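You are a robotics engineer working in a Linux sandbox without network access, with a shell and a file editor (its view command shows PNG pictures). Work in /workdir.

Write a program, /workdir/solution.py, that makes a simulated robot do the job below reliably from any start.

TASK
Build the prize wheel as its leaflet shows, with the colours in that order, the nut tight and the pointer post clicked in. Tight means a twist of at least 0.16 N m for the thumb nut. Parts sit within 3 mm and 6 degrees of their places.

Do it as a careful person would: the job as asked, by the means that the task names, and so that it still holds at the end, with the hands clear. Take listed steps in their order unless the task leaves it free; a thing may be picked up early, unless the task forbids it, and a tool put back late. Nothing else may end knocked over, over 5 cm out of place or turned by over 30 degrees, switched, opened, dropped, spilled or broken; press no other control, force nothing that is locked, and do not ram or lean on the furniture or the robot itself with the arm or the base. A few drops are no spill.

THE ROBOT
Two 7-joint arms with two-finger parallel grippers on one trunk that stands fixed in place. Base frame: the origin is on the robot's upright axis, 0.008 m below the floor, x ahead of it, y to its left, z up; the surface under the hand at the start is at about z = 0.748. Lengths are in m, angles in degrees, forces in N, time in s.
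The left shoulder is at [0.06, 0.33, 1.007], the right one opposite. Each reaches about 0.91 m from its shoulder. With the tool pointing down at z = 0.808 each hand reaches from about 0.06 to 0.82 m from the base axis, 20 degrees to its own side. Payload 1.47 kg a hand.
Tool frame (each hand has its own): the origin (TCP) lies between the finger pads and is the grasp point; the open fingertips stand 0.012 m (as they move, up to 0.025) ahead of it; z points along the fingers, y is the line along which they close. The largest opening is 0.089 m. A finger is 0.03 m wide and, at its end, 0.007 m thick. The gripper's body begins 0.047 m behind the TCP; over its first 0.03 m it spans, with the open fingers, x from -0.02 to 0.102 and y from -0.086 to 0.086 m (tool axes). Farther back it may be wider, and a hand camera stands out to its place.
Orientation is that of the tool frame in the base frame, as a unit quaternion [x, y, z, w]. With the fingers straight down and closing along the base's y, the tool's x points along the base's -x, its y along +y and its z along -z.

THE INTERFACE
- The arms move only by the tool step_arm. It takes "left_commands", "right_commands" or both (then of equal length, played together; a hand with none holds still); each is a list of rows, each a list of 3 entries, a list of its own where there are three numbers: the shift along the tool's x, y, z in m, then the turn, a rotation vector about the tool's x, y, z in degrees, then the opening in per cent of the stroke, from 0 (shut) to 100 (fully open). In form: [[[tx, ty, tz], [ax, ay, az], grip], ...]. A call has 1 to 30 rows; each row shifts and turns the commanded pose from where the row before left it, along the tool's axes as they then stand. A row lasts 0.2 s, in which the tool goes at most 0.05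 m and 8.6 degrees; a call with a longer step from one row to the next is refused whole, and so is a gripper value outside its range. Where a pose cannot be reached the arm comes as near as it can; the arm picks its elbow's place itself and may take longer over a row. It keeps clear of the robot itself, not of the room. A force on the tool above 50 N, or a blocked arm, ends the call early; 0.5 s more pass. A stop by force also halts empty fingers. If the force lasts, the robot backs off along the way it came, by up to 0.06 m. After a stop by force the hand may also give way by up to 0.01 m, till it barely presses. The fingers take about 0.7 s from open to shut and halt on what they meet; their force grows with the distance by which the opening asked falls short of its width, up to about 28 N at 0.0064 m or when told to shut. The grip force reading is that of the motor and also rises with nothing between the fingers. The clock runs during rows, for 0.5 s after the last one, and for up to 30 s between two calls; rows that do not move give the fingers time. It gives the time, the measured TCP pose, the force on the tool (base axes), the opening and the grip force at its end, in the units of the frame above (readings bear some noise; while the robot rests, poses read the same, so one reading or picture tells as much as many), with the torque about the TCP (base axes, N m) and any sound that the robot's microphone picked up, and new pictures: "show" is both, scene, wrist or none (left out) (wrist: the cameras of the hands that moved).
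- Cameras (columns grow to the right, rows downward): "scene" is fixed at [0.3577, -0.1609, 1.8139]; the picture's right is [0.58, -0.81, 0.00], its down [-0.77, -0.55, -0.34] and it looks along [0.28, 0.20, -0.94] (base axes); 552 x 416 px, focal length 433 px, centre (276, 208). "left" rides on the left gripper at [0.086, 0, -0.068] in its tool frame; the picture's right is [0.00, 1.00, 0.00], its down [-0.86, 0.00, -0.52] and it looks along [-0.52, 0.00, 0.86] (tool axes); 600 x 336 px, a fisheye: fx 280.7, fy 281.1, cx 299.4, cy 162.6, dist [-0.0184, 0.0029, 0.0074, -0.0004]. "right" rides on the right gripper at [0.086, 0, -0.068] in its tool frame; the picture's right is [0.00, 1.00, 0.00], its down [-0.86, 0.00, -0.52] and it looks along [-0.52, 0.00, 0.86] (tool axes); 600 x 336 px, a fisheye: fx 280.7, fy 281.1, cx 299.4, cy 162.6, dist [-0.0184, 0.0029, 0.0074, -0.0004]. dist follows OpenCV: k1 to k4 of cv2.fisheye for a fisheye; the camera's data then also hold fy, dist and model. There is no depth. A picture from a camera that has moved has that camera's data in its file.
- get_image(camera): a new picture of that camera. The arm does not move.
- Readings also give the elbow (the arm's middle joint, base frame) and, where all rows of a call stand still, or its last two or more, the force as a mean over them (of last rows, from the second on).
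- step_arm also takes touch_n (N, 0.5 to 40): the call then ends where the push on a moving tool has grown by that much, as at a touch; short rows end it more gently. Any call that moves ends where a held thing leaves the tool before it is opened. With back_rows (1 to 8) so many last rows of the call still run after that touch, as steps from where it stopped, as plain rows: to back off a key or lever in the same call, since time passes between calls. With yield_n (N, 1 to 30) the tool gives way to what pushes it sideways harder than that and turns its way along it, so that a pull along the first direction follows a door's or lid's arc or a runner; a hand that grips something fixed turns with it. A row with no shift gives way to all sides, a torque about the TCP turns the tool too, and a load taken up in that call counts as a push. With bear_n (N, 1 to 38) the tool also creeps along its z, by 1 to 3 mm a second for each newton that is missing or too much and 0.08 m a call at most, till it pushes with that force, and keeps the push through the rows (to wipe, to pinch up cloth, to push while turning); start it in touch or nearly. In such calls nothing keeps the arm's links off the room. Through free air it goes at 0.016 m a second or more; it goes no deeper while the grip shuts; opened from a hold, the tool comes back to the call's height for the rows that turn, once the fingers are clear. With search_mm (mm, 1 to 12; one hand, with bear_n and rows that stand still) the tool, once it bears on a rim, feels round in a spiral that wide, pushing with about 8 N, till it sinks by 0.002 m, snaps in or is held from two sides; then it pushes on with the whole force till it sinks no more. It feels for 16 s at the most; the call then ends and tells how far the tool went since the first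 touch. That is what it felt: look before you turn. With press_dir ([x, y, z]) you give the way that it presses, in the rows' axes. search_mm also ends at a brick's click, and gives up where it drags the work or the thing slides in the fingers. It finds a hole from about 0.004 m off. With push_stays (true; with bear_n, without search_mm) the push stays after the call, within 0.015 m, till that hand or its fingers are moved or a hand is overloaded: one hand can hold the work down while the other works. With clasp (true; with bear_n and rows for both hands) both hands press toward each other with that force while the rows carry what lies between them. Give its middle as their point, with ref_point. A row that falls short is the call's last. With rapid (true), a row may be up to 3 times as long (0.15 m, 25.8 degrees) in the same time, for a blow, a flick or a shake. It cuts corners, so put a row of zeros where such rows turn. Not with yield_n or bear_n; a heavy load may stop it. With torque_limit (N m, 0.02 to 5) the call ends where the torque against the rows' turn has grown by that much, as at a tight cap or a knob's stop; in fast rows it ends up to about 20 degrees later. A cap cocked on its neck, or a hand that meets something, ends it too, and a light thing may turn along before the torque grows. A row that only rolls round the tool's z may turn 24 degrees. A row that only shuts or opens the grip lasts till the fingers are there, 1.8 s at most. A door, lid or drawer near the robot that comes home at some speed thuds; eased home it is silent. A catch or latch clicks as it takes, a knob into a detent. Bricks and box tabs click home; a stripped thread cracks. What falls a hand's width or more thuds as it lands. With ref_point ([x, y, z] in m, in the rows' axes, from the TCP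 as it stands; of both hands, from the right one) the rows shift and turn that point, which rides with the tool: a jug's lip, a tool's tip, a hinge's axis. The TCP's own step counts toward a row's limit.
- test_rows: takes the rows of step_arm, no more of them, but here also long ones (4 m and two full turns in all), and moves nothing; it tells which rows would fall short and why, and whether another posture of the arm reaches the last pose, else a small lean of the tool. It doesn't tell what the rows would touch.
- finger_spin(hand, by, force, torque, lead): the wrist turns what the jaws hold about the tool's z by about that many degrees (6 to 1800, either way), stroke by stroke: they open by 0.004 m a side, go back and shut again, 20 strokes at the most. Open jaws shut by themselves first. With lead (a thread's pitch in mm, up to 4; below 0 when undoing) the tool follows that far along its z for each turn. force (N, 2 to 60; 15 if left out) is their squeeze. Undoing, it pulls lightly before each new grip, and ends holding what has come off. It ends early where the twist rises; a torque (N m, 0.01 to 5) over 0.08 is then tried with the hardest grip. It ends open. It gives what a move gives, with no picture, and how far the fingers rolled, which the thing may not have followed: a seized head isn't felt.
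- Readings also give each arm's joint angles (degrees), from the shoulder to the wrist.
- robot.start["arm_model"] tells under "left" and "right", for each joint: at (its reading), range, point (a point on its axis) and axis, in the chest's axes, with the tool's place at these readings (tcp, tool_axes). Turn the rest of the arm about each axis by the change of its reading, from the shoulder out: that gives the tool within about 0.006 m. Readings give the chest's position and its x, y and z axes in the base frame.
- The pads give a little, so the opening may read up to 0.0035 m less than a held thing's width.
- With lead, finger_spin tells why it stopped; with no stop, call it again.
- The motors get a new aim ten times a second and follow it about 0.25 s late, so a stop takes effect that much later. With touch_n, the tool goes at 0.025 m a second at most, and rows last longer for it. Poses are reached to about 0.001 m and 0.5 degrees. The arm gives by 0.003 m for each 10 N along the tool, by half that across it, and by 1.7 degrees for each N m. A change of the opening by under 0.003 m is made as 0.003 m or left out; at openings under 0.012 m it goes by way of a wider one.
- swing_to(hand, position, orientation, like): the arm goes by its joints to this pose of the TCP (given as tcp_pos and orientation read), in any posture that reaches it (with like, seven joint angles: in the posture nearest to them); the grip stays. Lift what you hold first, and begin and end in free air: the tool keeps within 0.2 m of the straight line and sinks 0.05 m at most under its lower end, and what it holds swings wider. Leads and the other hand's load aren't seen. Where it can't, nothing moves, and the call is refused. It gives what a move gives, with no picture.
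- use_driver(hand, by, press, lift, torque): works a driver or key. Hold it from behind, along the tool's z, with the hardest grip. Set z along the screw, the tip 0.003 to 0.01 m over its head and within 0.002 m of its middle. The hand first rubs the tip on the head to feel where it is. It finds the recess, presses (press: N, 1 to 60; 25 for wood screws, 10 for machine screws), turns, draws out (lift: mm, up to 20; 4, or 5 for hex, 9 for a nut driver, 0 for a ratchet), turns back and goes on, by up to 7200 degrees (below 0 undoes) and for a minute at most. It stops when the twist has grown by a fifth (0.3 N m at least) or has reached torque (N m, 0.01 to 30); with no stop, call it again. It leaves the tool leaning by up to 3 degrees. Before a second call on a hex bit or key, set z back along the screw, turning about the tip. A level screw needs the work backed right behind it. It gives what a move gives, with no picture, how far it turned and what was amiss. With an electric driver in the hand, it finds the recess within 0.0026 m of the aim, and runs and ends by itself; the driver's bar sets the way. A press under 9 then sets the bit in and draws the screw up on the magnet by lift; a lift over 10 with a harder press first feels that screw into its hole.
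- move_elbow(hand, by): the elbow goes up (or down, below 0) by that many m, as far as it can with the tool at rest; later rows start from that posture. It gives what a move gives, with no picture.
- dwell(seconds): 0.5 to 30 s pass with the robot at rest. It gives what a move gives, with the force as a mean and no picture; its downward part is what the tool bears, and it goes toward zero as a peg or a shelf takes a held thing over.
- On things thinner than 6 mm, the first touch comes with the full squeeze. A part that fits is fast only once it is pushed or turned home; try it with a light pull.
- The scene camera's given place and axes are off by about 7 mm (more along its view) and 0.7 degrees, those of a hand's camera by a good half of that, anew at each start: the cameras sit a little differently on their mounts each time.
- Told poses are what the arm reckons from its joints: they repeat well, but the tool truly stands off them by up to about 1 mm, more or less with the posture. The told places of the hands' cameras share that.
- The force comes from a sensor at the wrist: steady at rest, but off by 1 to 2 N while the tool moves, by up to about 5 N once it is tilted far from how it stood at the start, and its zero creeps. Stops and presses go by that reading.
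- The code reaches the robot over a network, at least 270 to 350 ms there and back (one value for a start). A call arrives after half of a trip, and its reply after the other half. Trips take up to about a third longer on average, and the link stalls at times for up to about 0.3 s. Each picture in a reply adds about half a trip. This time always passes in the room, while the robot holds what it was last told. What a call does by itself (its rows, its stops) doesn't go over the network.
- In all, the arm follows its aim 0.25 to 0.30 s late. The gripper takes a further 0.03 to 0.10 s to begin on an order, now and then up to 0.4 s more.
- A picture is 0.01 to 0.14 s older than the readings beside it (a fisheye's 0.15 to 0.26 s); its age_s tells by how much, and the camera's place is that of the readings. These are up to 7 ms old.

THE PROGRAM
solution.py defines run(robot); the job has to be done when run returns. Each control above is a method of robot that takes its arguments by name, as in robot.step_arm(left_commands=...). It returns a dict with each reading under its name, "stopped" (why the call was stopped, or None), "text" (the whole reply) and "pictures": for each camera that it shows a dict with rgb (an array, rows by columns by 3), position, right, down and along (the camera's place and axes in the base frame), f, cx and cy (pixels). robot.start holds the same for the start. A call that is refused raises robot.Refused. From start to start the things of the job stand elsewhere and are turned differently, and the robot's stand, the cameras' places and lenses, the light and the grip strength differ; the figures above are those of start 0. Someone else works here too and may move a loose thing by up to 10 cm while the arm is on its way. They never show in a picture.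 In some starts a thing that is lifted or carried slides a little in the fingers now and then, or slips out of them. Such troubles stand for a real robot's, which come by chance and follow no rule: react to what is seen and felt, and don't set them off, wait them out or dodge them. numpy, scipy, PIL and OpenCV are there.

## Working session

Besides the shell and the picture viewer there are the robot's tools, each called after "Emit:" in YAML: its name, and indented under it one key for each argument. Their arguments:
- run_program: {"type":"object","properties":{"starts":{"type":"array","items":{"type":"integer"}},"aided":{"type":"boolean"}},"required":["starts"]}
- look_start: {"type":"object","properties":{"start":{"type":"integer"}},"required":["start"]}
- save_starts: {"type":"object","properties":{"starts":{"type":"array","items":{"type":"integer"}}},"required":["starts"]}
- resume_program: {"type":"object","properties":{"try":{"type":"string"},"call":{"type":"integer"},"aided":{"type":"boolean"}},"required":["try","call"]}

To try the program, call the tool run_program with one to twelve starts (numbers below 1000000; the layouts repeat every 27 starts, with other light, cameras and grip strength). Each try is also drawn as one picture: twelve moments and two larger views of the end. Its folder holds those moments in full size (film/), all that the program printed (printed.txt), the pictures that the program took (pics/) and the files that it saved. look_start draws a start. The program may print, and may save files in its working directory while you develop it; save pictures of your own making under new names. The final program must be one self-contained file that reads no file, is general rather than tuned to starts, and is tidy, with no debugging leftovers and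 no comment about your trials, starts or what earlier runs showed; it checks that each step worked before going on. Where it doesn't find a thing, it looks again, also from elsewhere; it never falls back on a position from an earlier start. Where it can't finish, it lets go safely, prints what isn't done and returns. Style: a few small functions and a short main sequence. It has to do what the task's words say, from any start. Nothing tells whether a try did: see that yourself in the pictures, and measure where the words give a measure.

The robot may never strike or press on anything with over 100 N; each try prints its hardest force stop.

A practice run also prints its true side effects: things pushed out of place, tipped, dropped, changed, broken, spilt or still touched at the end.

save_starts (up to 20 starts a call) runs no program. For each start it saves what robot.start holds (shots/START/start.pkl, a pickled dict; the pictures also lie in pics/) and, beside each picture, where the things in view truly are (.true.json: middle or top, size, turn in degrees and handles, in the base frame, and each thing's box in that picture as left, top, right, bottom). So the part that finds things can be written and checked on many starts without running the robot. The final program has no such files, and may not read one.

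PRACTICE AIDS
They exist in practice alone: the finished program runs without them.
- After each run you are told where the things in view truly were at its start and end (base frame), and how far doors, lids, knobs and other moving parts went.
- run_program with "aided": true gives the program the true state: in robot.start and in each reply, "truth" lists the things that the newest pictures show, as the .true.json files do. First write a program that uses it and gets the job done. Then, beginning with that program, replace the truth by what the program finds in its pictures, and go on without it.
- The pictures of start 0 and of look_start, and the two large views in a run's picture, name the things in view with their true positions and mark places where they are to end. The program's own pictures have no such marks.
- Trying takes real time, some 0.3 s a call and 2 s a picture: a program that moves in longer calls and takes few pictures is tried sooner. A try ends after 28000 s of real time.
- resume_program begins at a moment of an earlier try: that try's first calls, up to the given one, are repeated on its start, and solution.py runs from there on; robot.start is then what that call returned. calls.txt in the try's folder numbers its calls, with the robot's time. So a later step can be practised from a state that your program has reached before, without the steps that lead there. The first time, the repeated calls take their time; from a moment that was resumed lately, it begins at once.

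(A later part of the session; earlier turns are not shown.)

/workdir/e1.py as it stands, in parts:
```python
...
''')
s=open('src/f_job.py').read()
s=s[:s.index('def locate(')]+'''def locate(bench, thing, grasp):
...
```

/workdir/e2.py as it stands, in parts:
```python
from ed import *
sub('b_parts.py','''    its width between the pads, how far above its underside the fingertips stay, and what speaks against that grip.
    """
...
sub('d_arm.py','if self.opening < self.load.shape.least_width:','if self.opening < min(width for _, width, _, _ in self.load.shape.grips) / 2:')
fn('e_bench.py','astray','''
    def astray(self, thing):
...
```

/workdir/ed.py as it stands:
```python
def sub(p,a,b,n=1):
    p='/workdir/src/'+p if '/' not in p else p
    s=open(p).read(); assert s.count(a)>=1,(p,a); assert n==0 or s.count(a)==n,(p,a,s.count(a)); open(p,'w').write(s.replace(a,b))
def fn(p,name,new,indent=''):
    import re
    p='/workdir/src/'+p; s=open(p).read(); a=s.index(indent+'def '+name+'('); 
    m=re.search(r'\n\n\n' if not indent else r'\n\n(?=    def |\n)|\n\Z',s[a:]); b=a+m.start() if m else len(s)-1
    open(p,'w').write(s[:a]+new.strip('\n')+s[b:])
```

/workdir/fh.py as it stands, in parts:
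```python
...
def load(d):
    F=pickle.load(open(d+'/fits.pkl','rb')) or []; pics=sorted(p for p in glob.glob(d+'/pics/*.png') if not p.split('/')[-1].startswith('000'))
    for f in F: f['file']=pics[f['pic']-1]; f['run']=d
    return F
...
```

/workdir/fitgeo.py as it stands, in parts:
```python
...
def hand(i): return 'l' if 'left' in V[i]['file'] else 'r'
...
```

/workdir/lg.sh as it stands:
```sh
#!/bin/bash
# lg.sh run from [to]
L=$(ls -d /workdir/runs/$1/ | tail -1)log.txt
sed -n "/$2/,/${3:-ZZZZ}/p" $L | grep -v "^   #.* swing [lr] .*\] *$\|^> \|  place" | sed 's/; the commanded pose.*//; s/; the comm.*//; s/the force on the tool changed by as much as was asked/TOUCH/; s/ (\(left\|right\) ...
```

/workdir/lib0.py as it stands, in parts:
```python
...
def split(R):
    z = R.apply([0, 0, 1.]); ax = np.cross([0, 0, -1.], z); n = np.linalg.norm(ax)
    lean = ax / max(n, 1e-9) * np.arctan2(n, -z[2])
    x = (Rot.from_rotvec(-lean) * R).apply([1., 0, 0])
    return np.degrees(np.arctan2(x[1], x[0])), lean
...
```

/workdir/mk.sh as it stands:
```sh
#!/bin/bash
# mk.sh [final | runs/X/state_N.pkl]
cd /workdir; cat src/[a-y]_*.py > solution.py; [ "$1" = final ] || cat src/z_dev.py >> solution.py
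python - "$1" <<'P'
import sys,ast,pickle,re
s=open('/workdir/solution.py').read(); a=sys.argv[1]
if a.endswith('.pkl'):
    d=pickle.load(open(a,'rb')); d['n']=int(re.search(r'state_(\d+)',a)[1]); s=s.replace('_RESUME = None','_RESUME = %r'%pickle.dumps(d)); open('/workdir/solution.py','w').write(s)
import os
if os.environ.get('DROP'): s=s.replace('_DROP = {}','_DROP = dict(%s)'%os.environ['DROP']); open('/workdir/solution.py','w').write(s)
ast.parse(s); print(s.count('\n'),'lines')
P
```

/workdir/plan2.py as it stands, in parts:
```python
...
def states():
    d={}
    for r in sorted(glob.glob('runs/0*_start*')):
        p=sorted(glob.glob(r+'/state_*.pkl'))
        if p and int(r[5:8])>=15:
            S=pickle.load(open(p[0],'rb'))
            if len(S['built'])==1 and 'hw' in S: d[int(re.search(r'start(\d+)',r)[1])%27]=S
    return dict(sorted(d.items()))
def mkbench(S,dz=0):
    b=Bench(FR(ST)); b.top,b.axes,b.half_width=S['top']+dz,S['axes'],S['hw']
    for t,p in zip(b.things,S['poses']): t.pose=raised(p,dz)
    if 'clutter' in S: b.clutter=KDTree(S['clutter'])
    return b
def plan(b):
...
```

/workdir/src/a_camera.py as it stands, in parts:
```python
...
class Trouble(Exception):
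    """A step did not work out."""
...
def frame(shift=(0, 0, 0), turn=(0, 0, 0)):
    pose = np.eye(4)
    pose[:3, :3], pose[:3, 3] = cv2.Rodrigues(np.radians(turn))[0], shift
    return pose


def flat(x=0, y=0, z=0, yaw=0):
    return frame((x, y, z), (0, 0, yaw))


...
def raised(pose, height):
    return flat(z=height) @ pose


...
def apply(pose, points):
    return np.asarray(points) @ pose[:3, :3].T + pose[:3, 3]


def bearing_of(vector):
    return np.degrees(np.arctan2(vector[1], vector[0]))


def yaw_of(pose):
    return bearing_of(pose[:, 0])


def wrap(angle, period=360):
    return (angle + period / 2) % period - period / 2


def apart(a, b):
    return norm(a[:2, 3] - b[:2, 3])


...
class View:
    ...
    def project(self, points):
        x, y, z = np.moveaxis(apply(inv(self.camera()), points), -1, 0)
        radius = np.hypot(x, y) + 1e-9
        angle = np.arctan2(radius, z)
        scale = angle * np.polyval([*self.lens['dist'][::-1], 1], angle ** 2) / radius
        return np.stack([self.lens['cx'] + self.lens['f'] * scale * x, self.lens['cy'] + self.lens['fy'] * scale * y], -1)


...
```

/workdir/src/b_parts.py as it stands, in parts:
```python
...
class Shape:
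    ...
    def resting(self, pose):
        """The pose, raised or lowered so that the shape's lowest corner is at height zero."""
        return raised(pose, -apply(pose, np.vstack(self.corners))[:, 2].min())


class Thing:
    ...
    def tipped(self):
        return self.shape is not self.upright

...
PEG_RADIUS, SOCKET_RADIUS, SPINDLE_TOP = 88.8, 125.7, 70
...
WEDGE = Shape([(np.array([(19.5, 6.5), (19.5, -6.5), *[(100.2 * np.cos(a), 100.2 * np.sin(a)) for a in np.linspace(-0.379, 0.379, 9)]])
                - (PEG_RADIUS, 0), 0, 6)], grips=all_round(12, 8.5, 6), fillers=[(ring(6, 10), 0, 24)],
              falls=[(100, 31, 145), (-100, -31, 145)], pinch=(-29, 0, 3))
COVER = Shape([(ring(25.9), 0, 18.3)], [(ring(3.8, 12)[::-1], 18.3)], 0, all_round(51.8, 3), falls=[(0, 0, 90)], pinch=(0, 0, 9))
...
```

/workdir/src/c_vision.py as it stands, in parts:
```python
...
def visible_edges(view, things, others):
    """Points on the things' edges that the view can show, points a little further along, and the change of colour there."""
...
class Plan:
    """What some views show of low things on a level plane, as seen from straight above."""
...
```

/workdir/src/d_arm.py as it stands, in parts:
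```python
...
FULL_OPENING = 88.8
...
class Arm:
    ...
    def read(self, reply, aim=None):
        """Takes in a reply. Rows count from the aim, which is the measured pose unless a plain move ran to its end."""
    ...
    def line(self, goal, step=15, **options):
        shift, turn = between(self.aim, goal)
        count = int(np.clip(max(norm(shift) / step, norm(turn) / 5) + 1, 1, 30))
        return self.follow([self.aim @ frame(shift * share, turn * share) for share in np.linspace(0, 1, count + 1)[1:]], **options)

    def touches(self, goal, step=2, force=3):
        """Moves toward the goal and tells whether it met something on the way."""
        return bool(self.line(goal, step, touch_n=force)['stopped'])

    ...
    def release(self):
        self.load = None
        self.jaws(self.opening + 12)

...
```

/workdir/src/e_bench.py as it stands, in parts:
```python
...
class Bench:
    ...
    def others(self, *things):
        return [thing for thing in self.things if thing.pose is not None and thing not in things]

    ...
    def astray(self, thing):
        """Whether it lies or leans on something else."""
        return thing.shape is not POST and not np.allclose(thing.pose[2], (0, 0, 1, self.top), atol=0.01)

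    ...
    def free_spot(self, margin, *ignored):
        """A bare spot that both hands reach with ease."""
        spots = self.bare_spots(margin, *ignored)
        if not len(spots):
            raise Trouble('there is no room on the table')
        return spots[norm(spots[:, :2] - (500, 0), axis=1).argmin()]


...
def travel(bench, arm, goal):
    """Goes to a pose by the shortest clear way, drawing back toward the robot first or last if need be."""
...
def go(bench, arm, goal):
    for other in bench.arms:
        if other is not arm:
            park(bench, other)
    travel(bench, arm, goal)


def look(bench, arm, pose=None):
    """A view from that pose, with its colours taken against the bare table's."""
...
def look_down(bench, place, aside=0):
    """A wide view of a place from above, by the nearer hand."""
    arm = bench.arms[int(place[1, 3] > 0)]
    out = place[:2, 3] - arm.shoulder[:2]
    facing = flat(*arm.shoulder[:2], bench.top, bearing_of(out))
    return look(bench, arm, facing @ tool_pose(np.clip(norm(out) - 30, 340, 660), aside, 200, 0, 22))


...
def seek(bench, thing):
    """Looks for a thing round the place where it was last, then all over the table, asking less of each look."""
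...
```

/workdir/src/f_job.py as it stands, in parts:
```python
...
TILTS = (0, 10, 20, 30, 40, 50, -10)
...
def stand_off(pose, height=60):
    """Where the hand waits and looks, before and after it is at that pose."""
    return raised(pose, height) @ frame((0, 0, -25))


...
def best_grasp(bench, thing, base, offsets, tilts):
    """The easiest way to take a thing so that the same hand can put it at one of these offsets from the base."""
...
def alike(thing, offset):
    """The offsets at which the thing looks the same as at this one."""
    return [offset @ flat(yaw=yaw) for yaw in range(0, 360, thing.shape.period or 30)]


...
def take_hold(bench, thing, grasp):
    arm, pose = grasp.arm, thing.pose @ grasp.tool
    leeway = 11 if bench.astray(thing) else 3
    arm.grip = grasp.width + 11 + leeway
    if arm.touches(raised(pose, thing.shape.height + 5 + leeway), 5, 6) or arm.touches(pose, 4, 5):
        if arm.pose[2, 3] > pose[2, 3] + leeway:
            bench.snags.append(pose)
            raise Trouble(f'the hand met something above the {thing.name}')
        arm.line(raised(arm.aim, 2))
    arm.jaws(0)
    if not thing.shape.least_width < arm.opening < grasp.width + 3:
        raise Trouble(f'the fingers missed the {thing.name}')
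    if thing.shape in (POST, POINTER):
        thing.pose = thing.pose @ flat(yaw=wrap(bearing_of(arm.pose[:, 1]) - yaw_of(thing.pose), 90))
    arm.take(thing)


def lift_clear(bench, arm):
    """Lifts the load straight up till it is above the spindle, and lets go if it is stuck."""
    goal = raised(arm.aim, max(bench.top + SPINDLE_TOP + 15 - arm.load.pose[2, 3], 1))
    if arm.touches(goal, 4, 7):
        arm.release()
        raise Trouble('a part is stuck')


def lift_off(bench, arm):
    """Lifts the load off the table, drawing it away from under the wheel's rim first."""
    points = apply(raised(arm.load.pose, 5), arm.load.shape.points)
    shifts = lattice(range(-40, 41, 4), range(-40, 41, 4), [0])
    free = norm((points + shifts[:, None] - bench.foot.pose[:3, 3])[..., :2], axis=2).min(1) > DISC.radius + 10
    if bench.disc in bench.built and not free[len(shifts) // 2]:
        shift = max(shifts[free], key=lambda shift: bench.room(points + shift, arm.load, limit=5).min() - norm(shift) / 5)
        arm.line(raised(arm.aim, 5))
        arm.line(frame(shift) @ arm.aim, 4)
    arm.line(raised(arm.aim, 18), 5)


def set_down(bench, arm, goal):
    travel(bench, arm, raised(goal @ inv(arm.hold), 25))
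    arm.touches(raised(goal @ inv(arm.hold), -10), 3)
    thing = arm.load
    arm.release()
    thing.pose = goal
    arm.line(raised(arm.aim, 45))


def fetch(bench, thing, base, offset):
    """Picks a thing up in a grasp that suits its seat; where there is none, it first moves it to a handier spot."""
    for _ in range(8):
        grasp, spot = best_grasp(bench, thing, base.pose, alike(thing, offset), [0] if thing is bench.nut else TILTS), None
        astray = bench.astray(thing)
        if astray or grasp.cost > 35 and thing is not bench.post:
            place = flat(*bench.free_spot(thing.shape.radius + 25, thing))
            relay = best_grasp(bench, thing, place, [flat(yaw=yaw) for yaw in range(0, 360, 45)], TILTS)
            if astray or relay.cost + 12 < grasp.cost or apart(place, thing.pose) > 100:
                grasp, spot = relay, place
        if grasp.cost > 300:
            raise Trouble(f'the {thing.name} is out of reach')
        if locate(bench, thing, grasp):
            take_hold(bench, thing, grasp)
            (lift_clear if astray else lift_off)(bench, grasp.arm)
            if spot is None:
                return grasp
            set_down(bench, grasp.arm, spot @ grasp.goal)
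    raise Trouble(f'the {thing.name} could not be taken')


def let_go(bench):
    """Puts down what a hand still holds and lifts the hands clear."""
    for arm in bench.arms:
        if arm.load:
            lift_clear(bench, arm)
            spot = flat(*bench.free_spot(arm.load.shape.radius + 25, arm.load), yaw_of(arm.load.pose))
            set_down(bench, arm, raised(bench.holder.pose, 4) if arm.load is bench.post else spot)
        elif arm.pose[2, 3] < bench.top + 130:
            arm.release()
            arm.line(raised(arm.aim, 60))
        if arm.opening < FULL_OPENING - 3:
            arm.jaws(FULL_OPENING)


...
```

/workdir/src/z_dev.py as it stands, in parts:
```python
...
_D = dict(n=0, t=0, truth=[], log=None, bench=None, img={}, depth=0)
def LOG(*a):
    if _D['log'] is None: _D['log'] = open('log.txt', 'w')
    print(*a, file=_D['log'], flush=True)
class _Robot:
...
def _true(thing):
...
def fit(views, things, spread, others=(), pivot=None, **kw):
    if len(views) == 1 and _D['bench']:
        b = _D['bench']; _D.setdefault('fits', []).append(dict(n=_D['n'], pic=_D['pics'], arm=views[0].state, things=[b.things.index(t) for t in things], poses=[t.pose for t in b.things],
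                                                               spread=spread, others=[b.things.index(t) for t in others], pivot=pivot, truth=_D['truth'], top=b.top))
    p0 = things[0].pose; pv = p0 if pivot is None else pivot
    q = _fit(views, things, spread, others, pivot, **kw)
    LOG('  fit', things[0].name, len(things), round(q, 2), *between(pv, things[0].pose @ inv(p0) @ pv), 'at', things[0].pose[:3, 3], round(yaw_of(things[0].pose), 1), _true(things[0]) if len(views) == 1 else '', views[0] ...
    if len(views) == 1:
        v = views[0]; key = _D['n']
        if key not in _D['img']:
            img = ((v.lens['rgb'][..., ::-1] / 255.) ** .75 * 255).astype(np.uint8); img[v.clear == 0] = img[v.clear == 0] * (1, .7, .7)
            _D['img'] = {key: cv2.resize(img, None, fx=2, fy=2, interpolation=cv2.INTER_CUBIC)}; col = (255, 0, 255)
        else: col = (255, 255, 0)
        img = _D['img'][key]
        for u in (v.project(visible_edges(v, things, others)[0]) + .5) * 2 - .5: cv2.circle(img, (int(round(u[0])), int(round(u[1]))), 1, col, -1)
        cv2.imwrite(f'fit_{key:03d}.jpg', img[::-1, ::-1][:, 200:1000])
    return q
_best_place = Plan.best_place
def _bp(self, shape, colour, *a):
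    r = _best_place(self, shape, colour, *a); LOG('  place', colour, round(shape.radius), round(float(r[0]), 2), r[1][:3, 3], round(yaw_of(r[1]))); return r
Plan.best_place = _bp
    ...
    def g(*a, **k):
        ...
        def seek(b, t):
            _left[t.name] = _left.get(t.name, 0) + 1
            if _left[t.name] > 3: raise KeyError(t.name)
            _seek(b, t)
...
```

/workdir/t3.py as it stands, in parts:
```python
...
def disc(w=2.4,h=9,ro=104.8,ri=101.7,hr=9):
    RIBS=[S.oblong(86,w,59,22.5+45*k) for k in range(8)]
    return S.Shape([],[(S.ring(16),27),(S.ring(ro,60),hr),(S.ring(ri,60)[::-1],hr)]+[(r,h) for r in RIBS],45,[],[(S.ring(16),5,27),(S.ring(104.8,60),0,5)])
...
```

```bash
cd /workdir && cat > e3.py <<'P'
from ed import *
fn('f_job.py','locate','''
def relay_grasp(bench, thing, spot):
    """The easiest way to move a thing to a spot; one that is tipped over gets a quarter turn back if an arm can do that."""
    for turn, tilts in [(-90, (-30, 60))] * thing.tipped() + [(0, TILTS)]:
        goals = [thing.shape.resting(flat(yaw=yaw) @ frame(turn=(0, turn, 0))) for yaw in range(0, 360, 45)]
        grasp = best_grasp(bench, thing, spot, goals, tilts)
        if grasp.cost < 90:
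            break
    return grasp


def locate(bench, thing, grasp):
    """Looks at a thing from close by, or else seeks it. Tells whether it lay about where it was thought to."""
    expected = thing.pose
    go(bench, grasp.arm, stand_off(expected @ grasp.tool, 110 if thing is bench.disc else 60))
    grasp.arm.grip = grasp.width + 50
    view = look(bench, grasp.arm)
    if thing is bench.post or thing.tipped() or bench.astray(thing):
        found = fit([view], [thing], (4, 4, 0, 0, 0, 0), bench.others()) > 0.2
    else:
        found = find(bench, thing, [view], Plan([view], expected[:3, 3], (thing.shape.radius + 110,) * 2))
    if not found:
        seek(bench, thing)
    seen_turn = yaw_of(thing.pose) - yaw_of(expected)
    least_turn = wrap(seen_turn, thing.shape.period or 1)
    thing.pose = thing.pose @ flat(yaw=least_turn - seen_turn)
    return found and apart(thing.pose, expected) < 10 and abs(least_turn) < 8
''')
sub('f_job.py','leeway = 11 if bench.astray(thing) else 3','leeway = 11 if bench.astray(thing) or thing.tipped() else 3')
sub('f_job.py','if not thing.shape.least_width < arm.opening < grasp.width + 3:','if abs(arm.opening - grasp.width) > 6.5:')
fn('f_job.py','lift_clear','''
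def lift(bench, arm, height=SPINDLE_TOP + 15):
    """Lifts the load straight up to a height above the table, and lets go if it is stuck."""
    if arm.touches(raised(arm.aim, max(bench.top + height - arm.load.pose[2, 3], 1)), 4, 7):
        arm.release()
        raise Trouble('a part is stuck')
''')
sub('f_job.py','    arm.line(raised(arm.aim, 18), 5)','    lift(bench, arm, 30 if arm.load is bench.post else 18)')
fn('f_job.py','set_down','''
def set_down(bench, arm, goal):
    travel(bench, arm, raised(goal @ inv(arm.hold), 40))
    arm.touches(raised(goal @ inv(arm.hold), -15), 3)
    thing = arm.load
    arm.release()
    thing.pose = goal
    arm.line(raised(arm.aim, 50))
''')
fn('f_job.py','fetch','''
def fetch(bench, thing, base, offset):
    """Picks a thing up in a grasp that suits its seat; where there is none, it first sets it right at a handier spot."""
    for _ in range(8):
        grasp, spot = best_grasp(bench, thing, base.pose, alike(thing, offset), [0] if thing is bench.nut else TILTS), None
        lies_badly = bench.astray(thing) or thing.tipped()
        if lies_badly or grasp.cost > 35 and thing is not bench.post:
            place = flat(*bench.free_spot(thing.shape.radius + 25, thing))
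            relay = relay_grasp(bench, thing, place)
            if lies_badly or relay.cost + 12 < grasp.cost or apart(place, thing.pose) > 100:
                grasp, spot = relay, place
        if grasp.cost > 300:
            raise Trouble(f'the {thing.name} is out of reach')
        if locate(bench, thing, grasp):
            take_hold(bench, thing, grasp)
            (lift if lies_badly else lift_off)(bench, grasp.arm)
            if spot is None:
                return grasp
            set_down(bench, grasp.arm, spot @ grasp.goal)
            if thing.tipped():
                thing.shape, thing.pose = thing.upright, thing.pose @ thing.shape.stand
                seek(bench, thing)
    raise Trouble(f'the {thing.name} could not be taken')
''')
sub('f_job.py','''            spot = flat(*bench.free_spot(arm.load.shape.radius + 25, arm.load), yaw_of(arm.load.pose))
            set_down(bench, arm, raised(bench.holder.pose, 4) if arm.load is bench.post else spot)
''','''            set_down(bench, arm, flat(*bench.free_spot(arm.load.shape.radius + 25, arm.load), yaw_of(arm.load.pose)))
''')
sub('f_job.py','lift_clear(','lift(',0)
sub('z_dev.py',' lift_clear',' lift relay_grasp')
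sub('e_bench.py','''    arm = bench.arms[int(place[1, 3] > 0)]
''','''    arm = bench.arms[int(place[1, 3] > 0)]
    arm.grip = FULL_OPENING
''')
sub('z_dev.py','_best_place = Plan.best_place','''_find = find
def find(b, thing, views, *plans, **kw):
    if not plans[1:]: return _find(b, thing, views, *plans, **kw)
    _D.setdefault('fits', []).append(dict(seek=1, n=_D['n'], pic=_D['pics'], arm=views[-1].state, views=[v.state for v in views], things=[b.things.index(thing)], poses=[t.pose for t in b.things],
        truth=_D['truth'], top=b.top, axes=b.axes, hw=b.half_width, tones=[a.table_tone for a in b.arms], built=[b.things.index(t) for t in b.built]))
    _D['quiet'] = []; r = _find(b, thing, views, *plans, **kw); q = _D.pop('quiet')
    LOG('  FIND', thing.name, r, 'shape', [thing.upright, *thing.upright.fallen].index(thing.shape), *([] if thing.pose is None else [thing.pose[:3, 3] - (0, 0, b.top), round(yaw_of(thing.pose)), 'lean', round(np.degrees(np.arccos(min(thing.pose[2, 2], 1)))), _true(thing)]), sorted(q)[::-1][:4])
    ims = []
    for v in views[-2:] if thing.pose is not None else []:
        img = cv2.resize(((v.lens['rgb'][..., ::-1] / 255.) ** .75 * 255).astype(np.uint8), None, fx=2, fy=2, interpolation=cv2.INTER_CUBIC)
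        for u in (v.project(visible_edges(v, [thing], b.others())[0]) + .5) * 2 - .5: cv2.circle(img, (int(round(u[0])), int(round(u[1]))), 1, (255, 0, 255), -1)
        ims.append(cv2.getRectSubPix(img, (300, 300), tuple(map(float, np.clip(2 * v.project(thing.pose[:3, 3]), 150, (1050, 520)))))[::-1, ::-1])
    if ims: cv2.imwrite(f"seek_{_D['n']:03d}.jpg", np.hstack(ims))
    return r
_best_place = Plan.best_place''')
sub('z_dev.py',"    LOG('  fit', things","    if 'quiet' in _D:\n        _D['quiet'].append((round(float(q), 2), [things[0].upright, *things[0].upright.fallen].index(things[0].shape), round(p0[2, 3] - _D['bench'].top))); return q\n    LOG('  fit', things")
sub('z_dev.py',"; LOG('  place'","; 'quiet' in _D or LOG('  place'")
sub('z_dev.py',"if _left[t.name] > 3:","if _left[t.name] > 7:")
P
python e3.py && ./mk.sh && cat plan2.py | head -50; ls runs/024_start16/*.pkl
```

```text
1358 lines
import sys,glob,pickle,time,re,types
src=''.join(open(f).read() for f in sorted(glob.glob('src/[a-y]_*.py'))); exec(src)
np.set_printoptions(suppress=True,precision=1,linewidth=200)
class FR:
    class Refused(Exception): pass
    def __init__(s,st): s.start=st; s.st=dict(st); s.n=0; s.st['stopped']=None
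    def swing_to(s,hand,position,orientation,like):
        s.n+=1; s.st[hand+'_tcp_pos']=position; s.st[hand+'_orientation']=orientation; s.st[hand+'_joint angles']=like; return dict(s.st)
ST=pickle.load(open('shots/0/start.pkl','rb'))
def states():
    d={}
    for r in sorted(glob.glob('runs/0*_start*')):
        p=sorted(glob.glob(r+'/state_*.pkl'))
        if p and int(r[5:8])>=15:
            S=pickle.load(open(p[0],'rb'))
            if len(S['built'])==1 and 'hw' in S: d[int(re.search(r'start(\d+)',r)[1])%27]=S
    return dict(sorted(d.items()))
def mkbench(S,dz=0):
    b=Bench(FR(ST)); b.top,b.axes,b.half_width=S['top']+dz,S['axes'],S['hw']
    for t,p in zip(b.things,S['poses']): t.pose=raised(p,dz)
    if 'clutter' in S: b.clutter=KDTree(S['clutter'])
    return b
def plan(b):
    out=[]
    for a in b.arms[::-1]: park(b,a)
    F=b.foot
    jobs=[(b.bearing,flat(z=16),54),(b.disc,flat(z=26),44)]+[(w,flat(yaw=45*k)@flat(89,z=31),6) for k,w in enumerate(b.wedges)]+[(b.cover,flat(z=39),31),(b.nut,flat(z=57.5),12),(b.post,flat(125.7,z=8),15),(b.pointer,flat(125.7,z=64,yaw=180),13)]
    for th,off,entry in jobs:
      try:
        for i in range(3):
            g=best_grasp(b,th,F.pose,alike(th,off),[0] if th is b.nut else TILTS); goal=None
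            if g.cost>35 and th is not b.post:
                place=flat(*b.free_spot(th.shape.radius+25,th)); r=best_grasp(b,th,place,[flat(yaw=y) for y in range(0,360,45)],TILTS)
                if r.cost+12<g.cost or apart(place,th.pose)>100: g=r; goal=place@g.goal
            a=g.arm
            if g.cost>22 or goal is not None: out.append(f"{th.name[:3]}{'*' if goal is not None else ''}:{g.cost:.0f}"+a.hand[0]+str(round(bearing_of((-g.tool[2,2],g.tool[2,0])))))
            go(b,a,stand_off(th.pose@g.tool)); a.swing(th.pose@g.tool); a.robot.st[a.hand+'_grip_width']=g.width/1000; a.load,a.hold=th,inv(g.tool); a.swing(raised(a.pose,18))
            end=F.pose@g.goal if goal is None else goal
            if goal is not None: out.append(str(np.int32(a.posture(end@g.tool)[0])))
            travel(b,a,raised(end@g.tool,22+(entry if goal is None else 0))); a.swing(end@g.tool); a.load=None; a.robot.st[a.hand+'_grip_width']=.0888; a.swing(raised(a.pose,55)@frame((0,0,-25)))
            if goal is None: break
      except Exception as e: out.append(th.name+repr(e)); [setattr(a,"load",None) for a in b.arms]
    return out
if __name__=='__main__':
    for s,S in states().items():
        if len(sys.argv)>1 and str(s) not in sys.argv[1:]: continue
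        for top in (732,): print(s,top,*plan(mkbench(S,top-S['top'])),flush=True)
runs/024_start16/fits.pkl
runs/024_start16/state_085.pkl
runs/024_start16/state_107.pkl
runs/024_start16/state_125.pkl
runs/024_start16/state_141.pkl
runs/024_start16/state_158.pkl
runs/024_start16/state_176.pkl
runs/024_start16/state_193.pkl
runs/024_start16/state_210.pkl
runs/024_start16/state_229.pkl
runs/024_start16/state_249.pkl
runs/024_start16/state_270.pkl
runs/024_start16/state_289.pkl
runs/024_start16/state_318.pkl
runs/024_start16/state_337.pkl
```

```bash
cd /workdir && cat > t_r.py <<'P'
exec(open('plan2.py').read().split("def plan(b)")[0])
S=states()[16]
for name,ks in (('wedges[0]',[0,1]),('post',[0,1]),('pointer',[0,2,3]),('nut',[0,1])):
  for k in ks:
    for xy in ((420,-150),(600,-230),(780,-200)):
      b=mkbench(S); b.disc.pose=raised(b.foot.pose,26); th=eval('b.'+name); b.pointer.pose=None; th.shape=th.upright.fallen[k]; out=[]
      for yaw in range(0,360,60):
        th.pose=flat(*xy,b.top,yaw); spot=flat(*b.free_spot(th.shape.radius+25,th)); g=relay_grasp(b,th,spot)
        out.append(f"{g.cost:.0f}{g.arm and g.arm.hand[0]}{g.arm and round(bearing_of((-g.tool[2,2],g.tool[2,0])))}{'' if g.arm and abs(g.goal[2,2])<.1 else '!'}")
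      print(name,k,round(th.shape.grips[0][1],1),round(th.shape.height),xy,*out)
P
python t_r.py
```

```text
wedges[0] 0 85.6 43 (420, -150) 41r60 40r60 32l60 44l60 79r-30 81r-30
wedges[0] 0 85.6 43 (600, -230) 76r-30 77r-30 36l60 36r60 2r0! 3r0!
wedges[0] 0 85.6 43 (780, -200) 7r10! 10r10! 50r60 7r10! 10r10! 17r20!
wedges[0] 1 85.6 43 (420, -150) 41r60 40r60 32l60 44l60 79r-30 81r-30
wedges[0] 1 85.6 43 (600, -230) 76r-30 77r-30 36l60 36r60 2r0! 3r0!
wedges[0] 1 85.6 43 (780, -200) 7r10! 10r10! 50r60 7r10! 10r10! 17r20!
post 0 18.0 12 (420, -150) 28r-30 28r-30 28l60 34r-30 34l-30 34r-30
post 0 18.0 12 (600, -230) 30r-30 30r-30 29l60 29r60 2r0! 3r0!
post 0 18.0 12 (780, -200) 7r10! 10r10! 35r-30 7r10! 10r10! 16r20!
post 1 12.0 18 (420, -150) 28r-30 28r-30 28l60 34r-30 34l-30 34r-30
post 1 12.0 18 (600, -230) 30r-30 30r-30 29l60 29r60 2r0! 3r0!
post 1 12.0 18 (780, -200) 7r10! 10r10! 35r-30 7r10! 10r10! 16r20!
pointer 0 63.6 24 (420, -150) 42r-30 42r-30 48r-30 48r-30 55l-30 48r-30
pointer 0 63.6 24 (600, -230) 43r-30 44r-30 48r-30 56l-30 2r0! 3r0!
pointer 0 63.6 24 (780, -200) 7r10! 10r10! 50r-30 7r10! 10r10! 16r20!
pointer 2 24.2 64 (420, -150) 35r-30 34r-30 40r-30 40r-30 48l-30 41r-30
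pointer 2 24.2 64 (600, -230) 36r-30 36r-30 41r-30 48l-30 2r0! 3r0!
pointer 2 24.2 64 (780, -200) 7r10! 10r10! 42r-30 7r10! 10r10! 16r20!
pointer 3 24.2 16 (420, -150) 28r-30 28r-30 34r-30 34r-30 35l-30 34r-30
pointer 3 24.2 16 (600, -230) 30r-30 30r-30 34r-30 35l-30 2r0! 3r0!
pointer 3 24.2 16 (780, -200) 7r10! 10r10! 35r-30 7r10! 10r10! 16r20!
nut 0 28.7 29 (420, -150) 28r-30 28r-30 34r-30 34r-30 41l-30 34r-30
nut 0 28.7 29 (600, -230) 30r-30 30r-30 34r-30 41l-30 2r0! 3r0!
nut 0 28.7 29 (780, -200) 7r10! 10r10! 35r-30 7r10! 10r10! 16r20!
nut 1 28.7 16 (420, -150) 28r-30 28r-30 34r-30 34r-30 39l-30 34r-30
nut 1 28.7 16 (600, -230) 30r-30 30r-30 34r-30 37r60 2r0! 3r0!
nut 1 28.7 16 (780, -200) 7r10! 10r10! 35r-30 7r10! 10r10! 16r20!
```

```bash
cd /workdir && python - <<'P'
from fh import *
for off in (12,16,20,24,28):
    a=np.radians(90-off); L=S.frame(turn=(149*np.cos(a),149*np.sin(a),0))@S.flat(yaw=90-off+22.6)@inv(S.frame((-29,0,3))); L=S.WEDGE.resting(L)
    c=S.apply(L,np.vstack(S.WEDGE.corners)); print(off,np.ptp(c[:,1]).round(1),c[c[:,1].argmin()],c[c[:,1].argmax()],np.sort(c[:,2])[:4])
P
```

```text
12 85.6 [-14.7  -37.47   8.04] [-10.13  48.14   7.03] [0.   0.47 0.77 1.86]
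16 85.1 [-17.27 -36.35   8.04] [-6.75 48.73  7.03] [0.   0.47 0.77 1.86]
20 84.1 [-19.77 -35.06   8.04] [-3.33 49.08  7.03] [0.   0.47 0.77 1.86]
24 82.8 [-22.17 -33.59   8.04] [ 0.1  49.19  7.03] [0.   0.47 0.77 1.86]
28 81.0 [-24.45 -31.96   8.04] [ 3.53 49.07  7.03] [0.   0.47 0.77 1.86]
```

```bash
cd /workdir && python - <<'P'
from fh import *
for off in (-10,-14,-18,-22):
    a=np.radians(90-off); t=(149*np.cos(a),149*np.sin(a),0); L=S.frame(turn=t)@S.flat(yaw=90-off+22.6)@inv(S.frame((-29,0,3))); L=S.WEDGE.resting(L)
    c=S.apply(L,np.vstack(S.WEDGE.corners)); print(off,np.round(t),90-off+22.6,np.ptp(c[:,1]).round(1),c[c[:,1].argmin()],c[c[:,1].argmax()])
P
```

```text
-10 [-26. 147.   0.] 122.6 83.0 [ -2.63 -40.78  13.19] [-16.28  42.2    6.77]
-14 [-36. 145.   0.] 126.6 82.3 [  0.22 -40.86  13.19] [-11.03  41.46  11.59]
-18 [-46. 142.   0.] 130.6 81.5 [  3.07 -40.75  13.19] [-5.67 40.77 16.33]
-22 [-56. 138.   0.] 134.6 80.7 [  5.9  -40.44  13.19] [-8.5  40.27 16.33]
```

```bash
cd /workdir && python - <<'P'
from ed import *
sub('b_parts.py','falls=[(100, 31, 145), (-100, -31, 145)]','falls=[(131, -46, 142), (-131, 46, 142)]')
fn('f_job.py','relay_grasp','''
def relay_grasp(bench, thing, spot):
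    """The easiest way to move a thing to a spot. A tipped one gets a quarter turn back, or else is laid ready for that."""
    yaws = range(0, 360, 45)
    if thing.tipped():
        grasp = best_grasp(bench, thing, spot, [thing.shape.resting(flat(yaw=yaw) @ frame(turn=(0, -90, 0))) for yaw in yaws], (-30, 60))
        if grasp.cost < 70:
            return grasp
        yaws = (150, 180, 210)
    return best_grasp(bench, thing, spot, [flat(yaw=yaw) for yaw in yaws], TILTS)
''')
P
DROP="wedge=1,nut=1,post=1,pointer=2,bearing=1,disc=1,cover=1" ./mk.sh
```

```text
1359 lines
```

Emit:
run_program:
  starts: [3,9,20]
  aided: true

```text
start 3: the program ran to its end; ended at 1659 s after 688 calls; force stops 0; side effects: none; picture: runs/025_start3/film.png
truly, at the start (base frame, m): spindle foot middle [0.67, 0.035, 0.77], turned -91.0 degrees; thrust bearing middle [0.766, 0.226, 0.74], turned -169.0 degrees; ribbed disc middle [0.54, -0.216, 0.749], turned -169.0 degrees; red prize wedge middle [0.684, 0.282, 0.748], turned 92.0 degrees; yellow prize wedge middle [0.44, 0.324, 0.748], turned 164.0 degrees; blue prize wedge middle [0.382, 0.107, 0.748], turned -98.0 degrees; green prize wedge middle [0.882, 0.267, 0.748], turned 129.0 degrees; red prize wedge middle [0.638, 0.174, 0.748], turned -93.0 degrees; yellow prize wedge middle [0.525, 0.487, 0.748], turned 57.0 degrees; blue prize wedge middle [0.736, 0.394, 0.748], turned 103.0 degrees; green prize wedge middle [0.525, 0.209, 0.748], turned 76.0 degrees; hub cover middle [0.494, 0.1, 0.744], turned 178.0 degrees; red pointer middle [0.703, -0.228, 0.743], turned -159.0 degrees; thumb nut middle [0.556, 0.332, 0.743], turned -33.0 degrees; pointer post middle [0.773, -0.076, 0.774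], turned -91.0 degrees
truly, at the end (base frame, m): spindle foot middle [0.67, 0.035, 0.77], turned -91.0 degrees; ribbed disc middle [0.639, 0.036, 0.775], turned 179.0 degrees; red prize wedge middle [0.578, 0.037, 0.779], turned 89.0 degrees; yellow prize wedge middle [0.683, 0.078, 0.779], turned -46.0 degrees; blue prize wedge middle [0.639, 0.097, 0.779], turned -1.0 degrees; green prize wedge middle [0.681, -0.008, 0.779], turned -135.0 degrees; red prize wedge middle [0.7, 0.035, 0.779], turned -90.0 degrees; yellow prize wedge middle [0.596, -0.007, 0.779], turned 134.0 degrees; blue prize wedge middle [0.638, -0.024, 0.779], turned 179.0 degrees; green prize wedge middle [0.597, 0.079, 0.779], turned 44.0 degrees; hub cover middle [0.639, 0.036, 0.783], turned -172.0 degrees; red pointer middle [0.703, -0.228, 0.743], turned -159.0 degrees; thumb nut middle [0.639, 0.036, 0.801], turned 134.0 degrees; pointer post middle [0.768, -0.019, 0.77], turned -99.0 degrees; blue plug middle [0.396, 0.625, 0.741], turned 179.0 degrees; red plug middle [0.484, 0.629, 0.742], turned 179.0 degrees
# 85 Mishap: the bearing slipped out
# 138 Mishap: the disc slipped out
# 188 Mishap: the red wedge slipped out
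# 234 Mishap: the yellow wedge slipped out
# 279 Mishap: the blue wedge slipped out
# 317 Mishap: the green wedge slipped out
# 355 Mishap: the red wedge slipped out
# 397 Mishap: the yellow wedge slipped out
# 443 Mishap: the blue wedge slipped out
# 505 Mishap: the green wedge slipped out
# 545 Mishap: the cover slipped out
# 585 Mishap: the nut slipped out
# 640 Mishap: the post slipped out
# 655 Mishap: the post is out of reach
# 661 Mishap: the post is out of reach
# 667 Mishap: the post is out of reach
# 673 Mishap: the post is out of reach
# 679 Mishap: the post is out of reach
# 685 Mishap: the post is out of reach
# 685 Not done: the post could not be put in place. Still loose: post, pointer.
calls 688 cpu 239

start 9: the program ran to its end; ended at 991 s after 475 calls; force stops 0; side effects: none; picture: runs/025_start9/film.png
truly, at the start (base frame, m): spindle foot middle [0.659, -0.02, 0.772], turned -91.0 degrees; thrust bearing middle [0.759, 0.092, 0.742], turned 78.0 degrees; ribbed disc middle [0.461, -0.261, 0.751], turned 141.0 degrees; red prize wedge middle [0.675, 0.249, 0.75], turned 45.0 degrees; yellow prize wedge middle [0.564, 0.291, 0.75], turned -91.0 degrees; blue prize wedge middle [0.468, 0.074, 0.75], turned -96.0 degrees; green prize wedge middle [0.638, 0.42, 0.75], turned 24.0 degrees; red prize wedge middle [0.662, 0.121, 0.75], turned -87.0 degrees; yellow prize wedge middle [0.393, 0.253, 0.75], turned 78.0 degrees; blue prize wedge middle [0.416, 0.394, 0.75], turned 111.0 degrees; green prize wedge middle [0.541, 0.19, 0.75], turned 102.0 degrees; hub cover middle [0.777, 0.162, 0.746], turned 94.0 degrees; red pointer middle [0.777, -0.329, 0.745], turned 108.0 degrees; thumb nut middle [0.775, 0.283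, 0.745], turned 161.0 degrees; pointer post middle [0.762, -0.131, 0.776], turned -91.0 degrees; red plug middle [0.473, 0.573, 0.744], turned 179.0 degrees
truly, at the end (base frame, m): spindle foot middle [0.659, -0.02, 0.772], turned -91.0 degrees; thrust bearing middle [0.629, -0.02, 0.758], turned 79.0 degrees; ribbed disc middle [0.543, -0.146, 0.759], turned 137.0 degrees; red prize wedge middle [0.675, 0.249, 0.75], turned 45.0 degrees; yellow prize wedge middle [0.564, 0.291, 0.75], turned -91.0 degrees; blue prize wedge middle [0.468, 0.074, 0.75], turned -96.0 degrees; green prize wedge middle [0.638, 0.42, 0.75], turned 24.0 degrees; red prize wedge middle [0.662, 0.121, 0.75], turned -87.0 degrees; yellow prize wedge middle [0.393, 0.253, 0.75], turned 78.0 degrees; blue prize wedge middle [0.416, 0.394, 0.75], turned 111.0 degrees; green prize wedge middle [0.541, 0.19, 0.75], turned 102.0 degrees; hub cover middle [0.777, 0.162, 0.746], turned 94.0 degrees; red pointer middle [0.777, -0.329, 0.745], turned 108.0 degrees; thumb nut middle [0.775, 0.283, 0.745], turned 161.0 degrees; pointer post middle [0.762, -0.131, 0.776], turned -91.0 degrees; blue plug middle [0.385, 0.57, 0.743], turned 179.0 degrees
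# 84 Mishap: the bearing slipped out
# 137 Mishap: the disc slipped out
# 193 Mishap: the hand met something above the disc
# 248 Mishap: the hand met something above the disc
# 303 Mishap: the hand met something above the disc
# 358 Mishap: the hand met something above the disc
# 413 Mishap: the hand met something above the disc
# 468 Mishap: the hand met something above the disc
# 468 Not done: the disc could not be put in place. Still loose: disc, red wedge, yellow wedge, green wedge, blue wedge, red wedge, yellow wedge, green wedge, blue wedge, cover, post, pointer, nut.
calls 475 cpu 128

start 20: the program ran to its end; ended at 1135 s after 528 calls; force stops 0; side effects: none; picture: runs/025_start20/film.png
truly, at the start (base frame, m): spindle foot middle [0.622, 0.056, 0.768], turned -88.0 degrees; thrust bearing middle [0.719, 0.216, 0.738], turned 107.0 degrees; ribbed disc middle [0.538, -0.198, 0.746], turned -16.0 degrees; red prize wedge middle [0.63, 0.286, 0.745], turned 92.0 degrees; yellow prize wedge middle [0.325, 0.311, 0.745], turned -175.0 degrees; blue prize wedge middle [0.821, 0.39, 0.745], turned -91.0 degrees; green prize wedge middle [0.663, 0.452, 0.745], turned 99.0 degrees; red prize wedge middle [0.613, 0.19, 0.745], turned -91.0 degrees; yellow prize wedge middle [0.464, 0.423, 0.745], turned -143.0 degrees; blue prize wedge middle [0.629, 0.366, 0.745], turned -88.0 degrees; green prize wedge middle [0.451, 0.27, 0.745], turned 94.0 degrees; hub cover middle [0.438, 0.162, 0.742], turned 26.0 degrees; red pointer middle [0.81, -0.297, 0.741], turned 12.0 degrees; thumb nut middle [0.458, 0.061, 0.741], turned -93.0 degrees; pointer post middle [0.73, -0.051, 0.771], turned -88.0 degrees
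truly, at the end (base frame, m): spindle foot middle [0.622, 0.056, 0.768], turned -88.0 degrees; thrust bearing middle [0.592, 0.055, 0.754], turned 98.0 degrees; ribbed disc middle [0.556, -0.114, 0.753], turned -9.0 degrees; red prize wedge middle [0.63, 0.286, 0.745], turned 92.0 degrees; yellow prize wedge middle [0.325, 0.311, 0.745], turned -175.0 degrees; blue prize wedge middle [0.821, 0.39, 0.745], turned -91.0 degrees; green prize wedge middle [0.663, 0.452, 0.745], turned 99.0 degrees; red prize wedge middle [0.613, 0.19, 0.745], turned -91.0 degrees; yellow prize wedge middle [0.464, 0.423, 0.745], turned -143.0 degrees; blue prize wedge middle [0.629, 0.366, 0.745], turned -88.0 degrees; green prize wedge middle [0.451, 0.27, 0.745], turned 94.0 degrees; hub cover middle [0.438, 0.162, 0.742], turned 26.0 degrees; red pointer middle [0.81, -0.297, 0.741], turned 12.0 degrees; thumb nut middle [0.458, 0.061, 0.741], turned -93.0 degrees; pointer post middle [0.73, -0.051, 0.771], turned -88.0 degrees; blue plug middle [0.325, 0.635, 0.739], turned -178.0 degrees
# 87 Mishap: the bearing slipped out
# 133 Mishap: the disc slipped out
# 200 Mishap: the hand met something above the disc
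# 264 Mishap: the hand met something above the disc
# 328 Mishap: the hand met something above the disc
# 392 Mishap: the hand met something above the disc
# 456 Mishap: the hand met something above the disc
# 520 Mishap: the hand met something above the disc
# 520 Not done: the disc could not be put in place. Still loose: disc, red wedge, yellow wedge, green wedge, blue wedge, red wedge, yellow wedge, green wedge, blue wedge, cover, post, pointer, nut.
calls 528 cpu 130
```

```bash
cd /workdir && grep -h "FIND" runs/025_start3/log.txt | head -19| cut -c1-200; W=200 ./lg.sh 025_start9 "DROP disc" "TROUBLE take_hold" | grep -v "^#\|  place"; W=200 ./lg.sh 025_start20 "DROP disc" "TROUBLE take_hold" | grep FIND; ls runs/025_start{3,9}/seek*| tr '\n' ' ' | sed 's/runs.025_start//g'
```

```text
  FIND bearing True shape 0 [648.8  57.2  17.3] 0 lean 3 err [-1.2  1.2  1.6] 0.0 tilt 0 [(0.84, 0, 16), (0.44, 1, 16), (0.41, 1, 34), (0.38, 1, 6)]
  FIND disc True shape 0 [ 553.9 -176.1    0. ] 8 lean 0 err [-1.1  0.9  0.3] -0.0 tilt 0 [(0.66, 0, 0)]
  FIND red wedge True shape 0 [717.6 170.1   0. ] 13 lean 0 err [-1.5  0.7  0.3] -0.4 tilt 0 [(0.86, 0, 0), (0.32, 0, 16), (0.31, 0, 6), (0.19, 0, 34)]
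  FIND yellow wedge True shape 0 [422.9 289.    0. ] -109 lean 0 err [-1.7  0.3  0.3] 0.1 tilt 0 [(0.92, 0, 0), (0.68, 0, 34), (0.39, 0, 16), (0.07, 1, 34)]
  FIND blue wedge True shape 0 [413.8 102.    0. ] -10 lean 0 err [-1.7  0.5  0.3] -0.6 tilt 0 [(0.65, 0, 0), (0.56, 0, 6), (0.46, 0, 16), (0.41, 0, 34)]
  FIND green wedge True shape 0 [499.9 215.6   0. ] 165 lean 0 err [-1.3  0.2  0.3] -0.2 tilt 0 [(0.87, 0, 0), (0.09, 1, 0), (0.08, 2, 0)]
  FIND red wedge True shape 0 [606.2 182.7   0. ] -166 lean 0 err [-0.8  0.7  0.3] -0.3 tilt 0 [(0.89, 0, 0), (0.22, 0, 34), (0.09, 2, 34), (0.08, 1, 34)]
  FIND yellow wedge True shape 0 [510.4 433.5   0. ] 161 lean 0 err [-1.4  1.1  0.3] -0.5 tilt 0 [(0.9, 0, 0), (0.07, 2, 0), (0.07, 1, 0)]
  FIND blue wedge False shape 0 [653.4  58.2  88.9] -110 lean 0 err [ 11.4 -67.6  58.2] 161.7 tilt 0 [(0.42, 1, 6), (0.38, 2, 6), (0.29, 2, 16), (0.21, 1, 16)]
  FIND blue wedge True shape 0 [659.7 160.5   0. ] -156 lean 0 err [-1.9 -5.9 16.3] -3.8 tilt 35 [(0.55, 0, 0), (0.53, 0, 6), (0.35, 0, 34), (0.25, 2, 16)]
  FIND green wedge True shape 0 [828.  235.1   0. ] -138 lean 0 err [-1.6  0.4  0.3] 0.0 tilt 0 [(0.77, 0, 0), (0.18, 1, 16), (0.17, 1, 6), (0.16, 2, 6)]
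  FIND cover True shape 0 [489.5  98.6   0. ] 0 lean 0 err [-0.5  0.6  0.3] -0.0 tilt 0 [(0.63, 0, 0), (0.26, 1, 6), (0.08, 1, 16), (0.07, 1, 0)]
  FIND nut True shape 0 [610.6 218.7   0. ] 0 lean 0 err [-1.4  0.7  0.3] -0.0 tilt 0 [(0.79, 0, 0), (0.61, 2, 0), (0.3, 1, 0)]
  FIND post True shape 1 [845.2  28.4   5.2] -93 lean 3 err [77.2 47.4  5.5] -83.8 tilt 0 [(0.61, 1, 6), (0.57, 1, 16), (0.49, 2, 16), (0.48, 2, 6)]
  FIND post True shape 1 [844.2  31.1   9.9] -93 lean 21 err [76.2 50.1 10.2] -84.3 tilt 0 [(0.68, 1, 16), (0.62, 1, 6), (0.48, 2, 16), (0.47, 1, 34)]
  FIND post True shape 1 [845.2  31.6   5.8] -93 lean 2 err [77.2 50.6  6.1] -83.5 tilt 0 [(0.62, 1, 6), (0.58, 1, 16), (0.49, 1, 34), (0.45, 2, 34)]
  FIND post True shape 1 [844.8  31.4   8.6] -92 lean 20 err [76.8 50.4  8.9] -83.1 tilt 0 [(0.68, 1, 16), (0.65, 1, 6), (0.46, 1, 34), (0.44, 2, 16)]
  FIND post True shape 1 [845.6  28.4   4.6] -92 lean 2 err [77.6 47.4  4.9] -83.5 tilt 0 [(0.62, 1, 6), (0.55, 1, 16), (0.44, 2, 6), (0.41, 2, 16)]
  FIND post True shape 1 [845.4  28.1   5.2] -93 lean 2 err [77.4 47.1  5.5] -83.5 tilt 0 [(0.63, 1, 6), (0.56, 1, 16), (0.5, 2, 6), (0.49, 1, 34)]
DROP disc 2 5 h 92 err [29.9 45.7 94.9] -0.4 tilt 5
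! TROUBLE bring foot the disc slipped out
 fit foot 1 0.75 [-1.3 0.3 0. ] [ 0. 0. -0.5] at [628.7 -19.7 737.4] -0.5 err [-0. -0.2 0.4] 0.5 tilt 0 
 FIND disc False shape 0 [ 573. -100. 92.1] 1 lean 0 err [30. 46. 94.5] -0.6 tilt 5 [(0.34, 0, 0)]
 FIND disc False shape 0 [ 573. -100. 92.1] 1 lean 0 err [30. 46. 94.5] -0.6 tilt 5 [(0.27, 0, 0)]
 FIND disc False shape 0 [ 573. -100. 92.1] 1 lean 0 err [30. 46. 94.5] -0.6 tilt 5 [(0.28, 0, 0)]
 FIND disc True shape 0 [ 544.7 -147.4 0. ] 0 lean 0 err [ 1.7 -1.4 2.4] -2.0 tilt 5 [(0.34, 0, 0)]
< best_grasp disc 0.5 (right, 30, 0) cpu 0.3
 fit disc 1 0.38 [ 3.7 -2.3 0. ] [0. 0. 3.] at [ 545.3 -146.8 737.4] 3.0 err [ 2.3 -0.8 2.4] 1.0 tilt 5 
< locate disc True
! TROUBLE take_hold disc the hand met something above the disc
 FIND disc False shape 0 [573.2 -28.9 92. ] -4 lean 0 err [18.2 85.1 93. ] 4.8 tilt 4 [(0.3, 0, 0)]
 FIND disc False shape 0 [573.2 -28.9 92. ] -4 lean 0 err [18.2 85.1 93. ] 4.8 tilt 4 [(0.27, 0, 0)]
 FIND disc False shape 0 [573.2 -28.9 92. ] -4 lean 0 err [18.2 85.1 93. ] 4.8 tilt 4 [(0.28, 0, 0)]
 FIND disc True shape 0 [ 556.7 -114.6 0. ] -6 lean 0 err [ 1.7 -0.6 1. ] 2.9 tilt 4 [(0.31, 0, 0)]
3/seek_092.jpg 3/seek_156.jpg 3/seek_203.jpg 3/seek_245.jpg 3/seek_288.jpg 3/seek_326.jpg 3/seek_364.jpg 3/seek_408.jpg 3/seek_452.jpg 3/seek_471.jpg 3/seek_514.jpg 3/seek_554.jpg 3/seek_594.jpg 3/seek_655.jpg 3/seek_661.jpg 3/seek_667.jpg 3/seek_673.jpg 3/seek_679.jpg 3/seek_685.jpg 9/seek_103.jpg 9/seek_146.jpg 9/seek_162.jpg 9/seek_181.jpg 9/seek_189.jpg 9/seek_202.jpg 9/seek_217.jpg 9/seek_236.jpg 9/seek_244.jpg 9/seek_257.jpg 9/seek_272.jpg 9/seek_291.jpg 9/seek_299.jpg 9/seek_312.jpg 9/seek_327.jpg 9/seek_346.jpg 9/seek_354.jpg 9/seek_367.jpg 9/seek_382.jpg 9/seek_401.jpg 9/seek_409.jpg 9/seek_422.jpg 9/seek_437.jpg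 9/seek_456.jpg 9/seek_464.jpg 
```

```bash
cd /workdir && python - <<'P'
import cv2,glob,numpy as np
from fh import *
ims=[]
for d,ns in (('runs/025_start3',(452,655)),('runs/025_start9',(146,))):
    for f in load(d):
        if f.get('seek') and f['n'] in ns: ims.append(cv2.imread(f['file'])[::-1,::-1])
s=cv2.imread('runs/025_start3/seek_655.jpg'); ims.append(cv2.copyMakeBorder(s,18,18,0,0,0))
cv2.imwrite('v/a.png',np.vstack([np.hstack(ims[:2]),np.hstack(ims[2:4])]))
P
```

```text
(no output)
```

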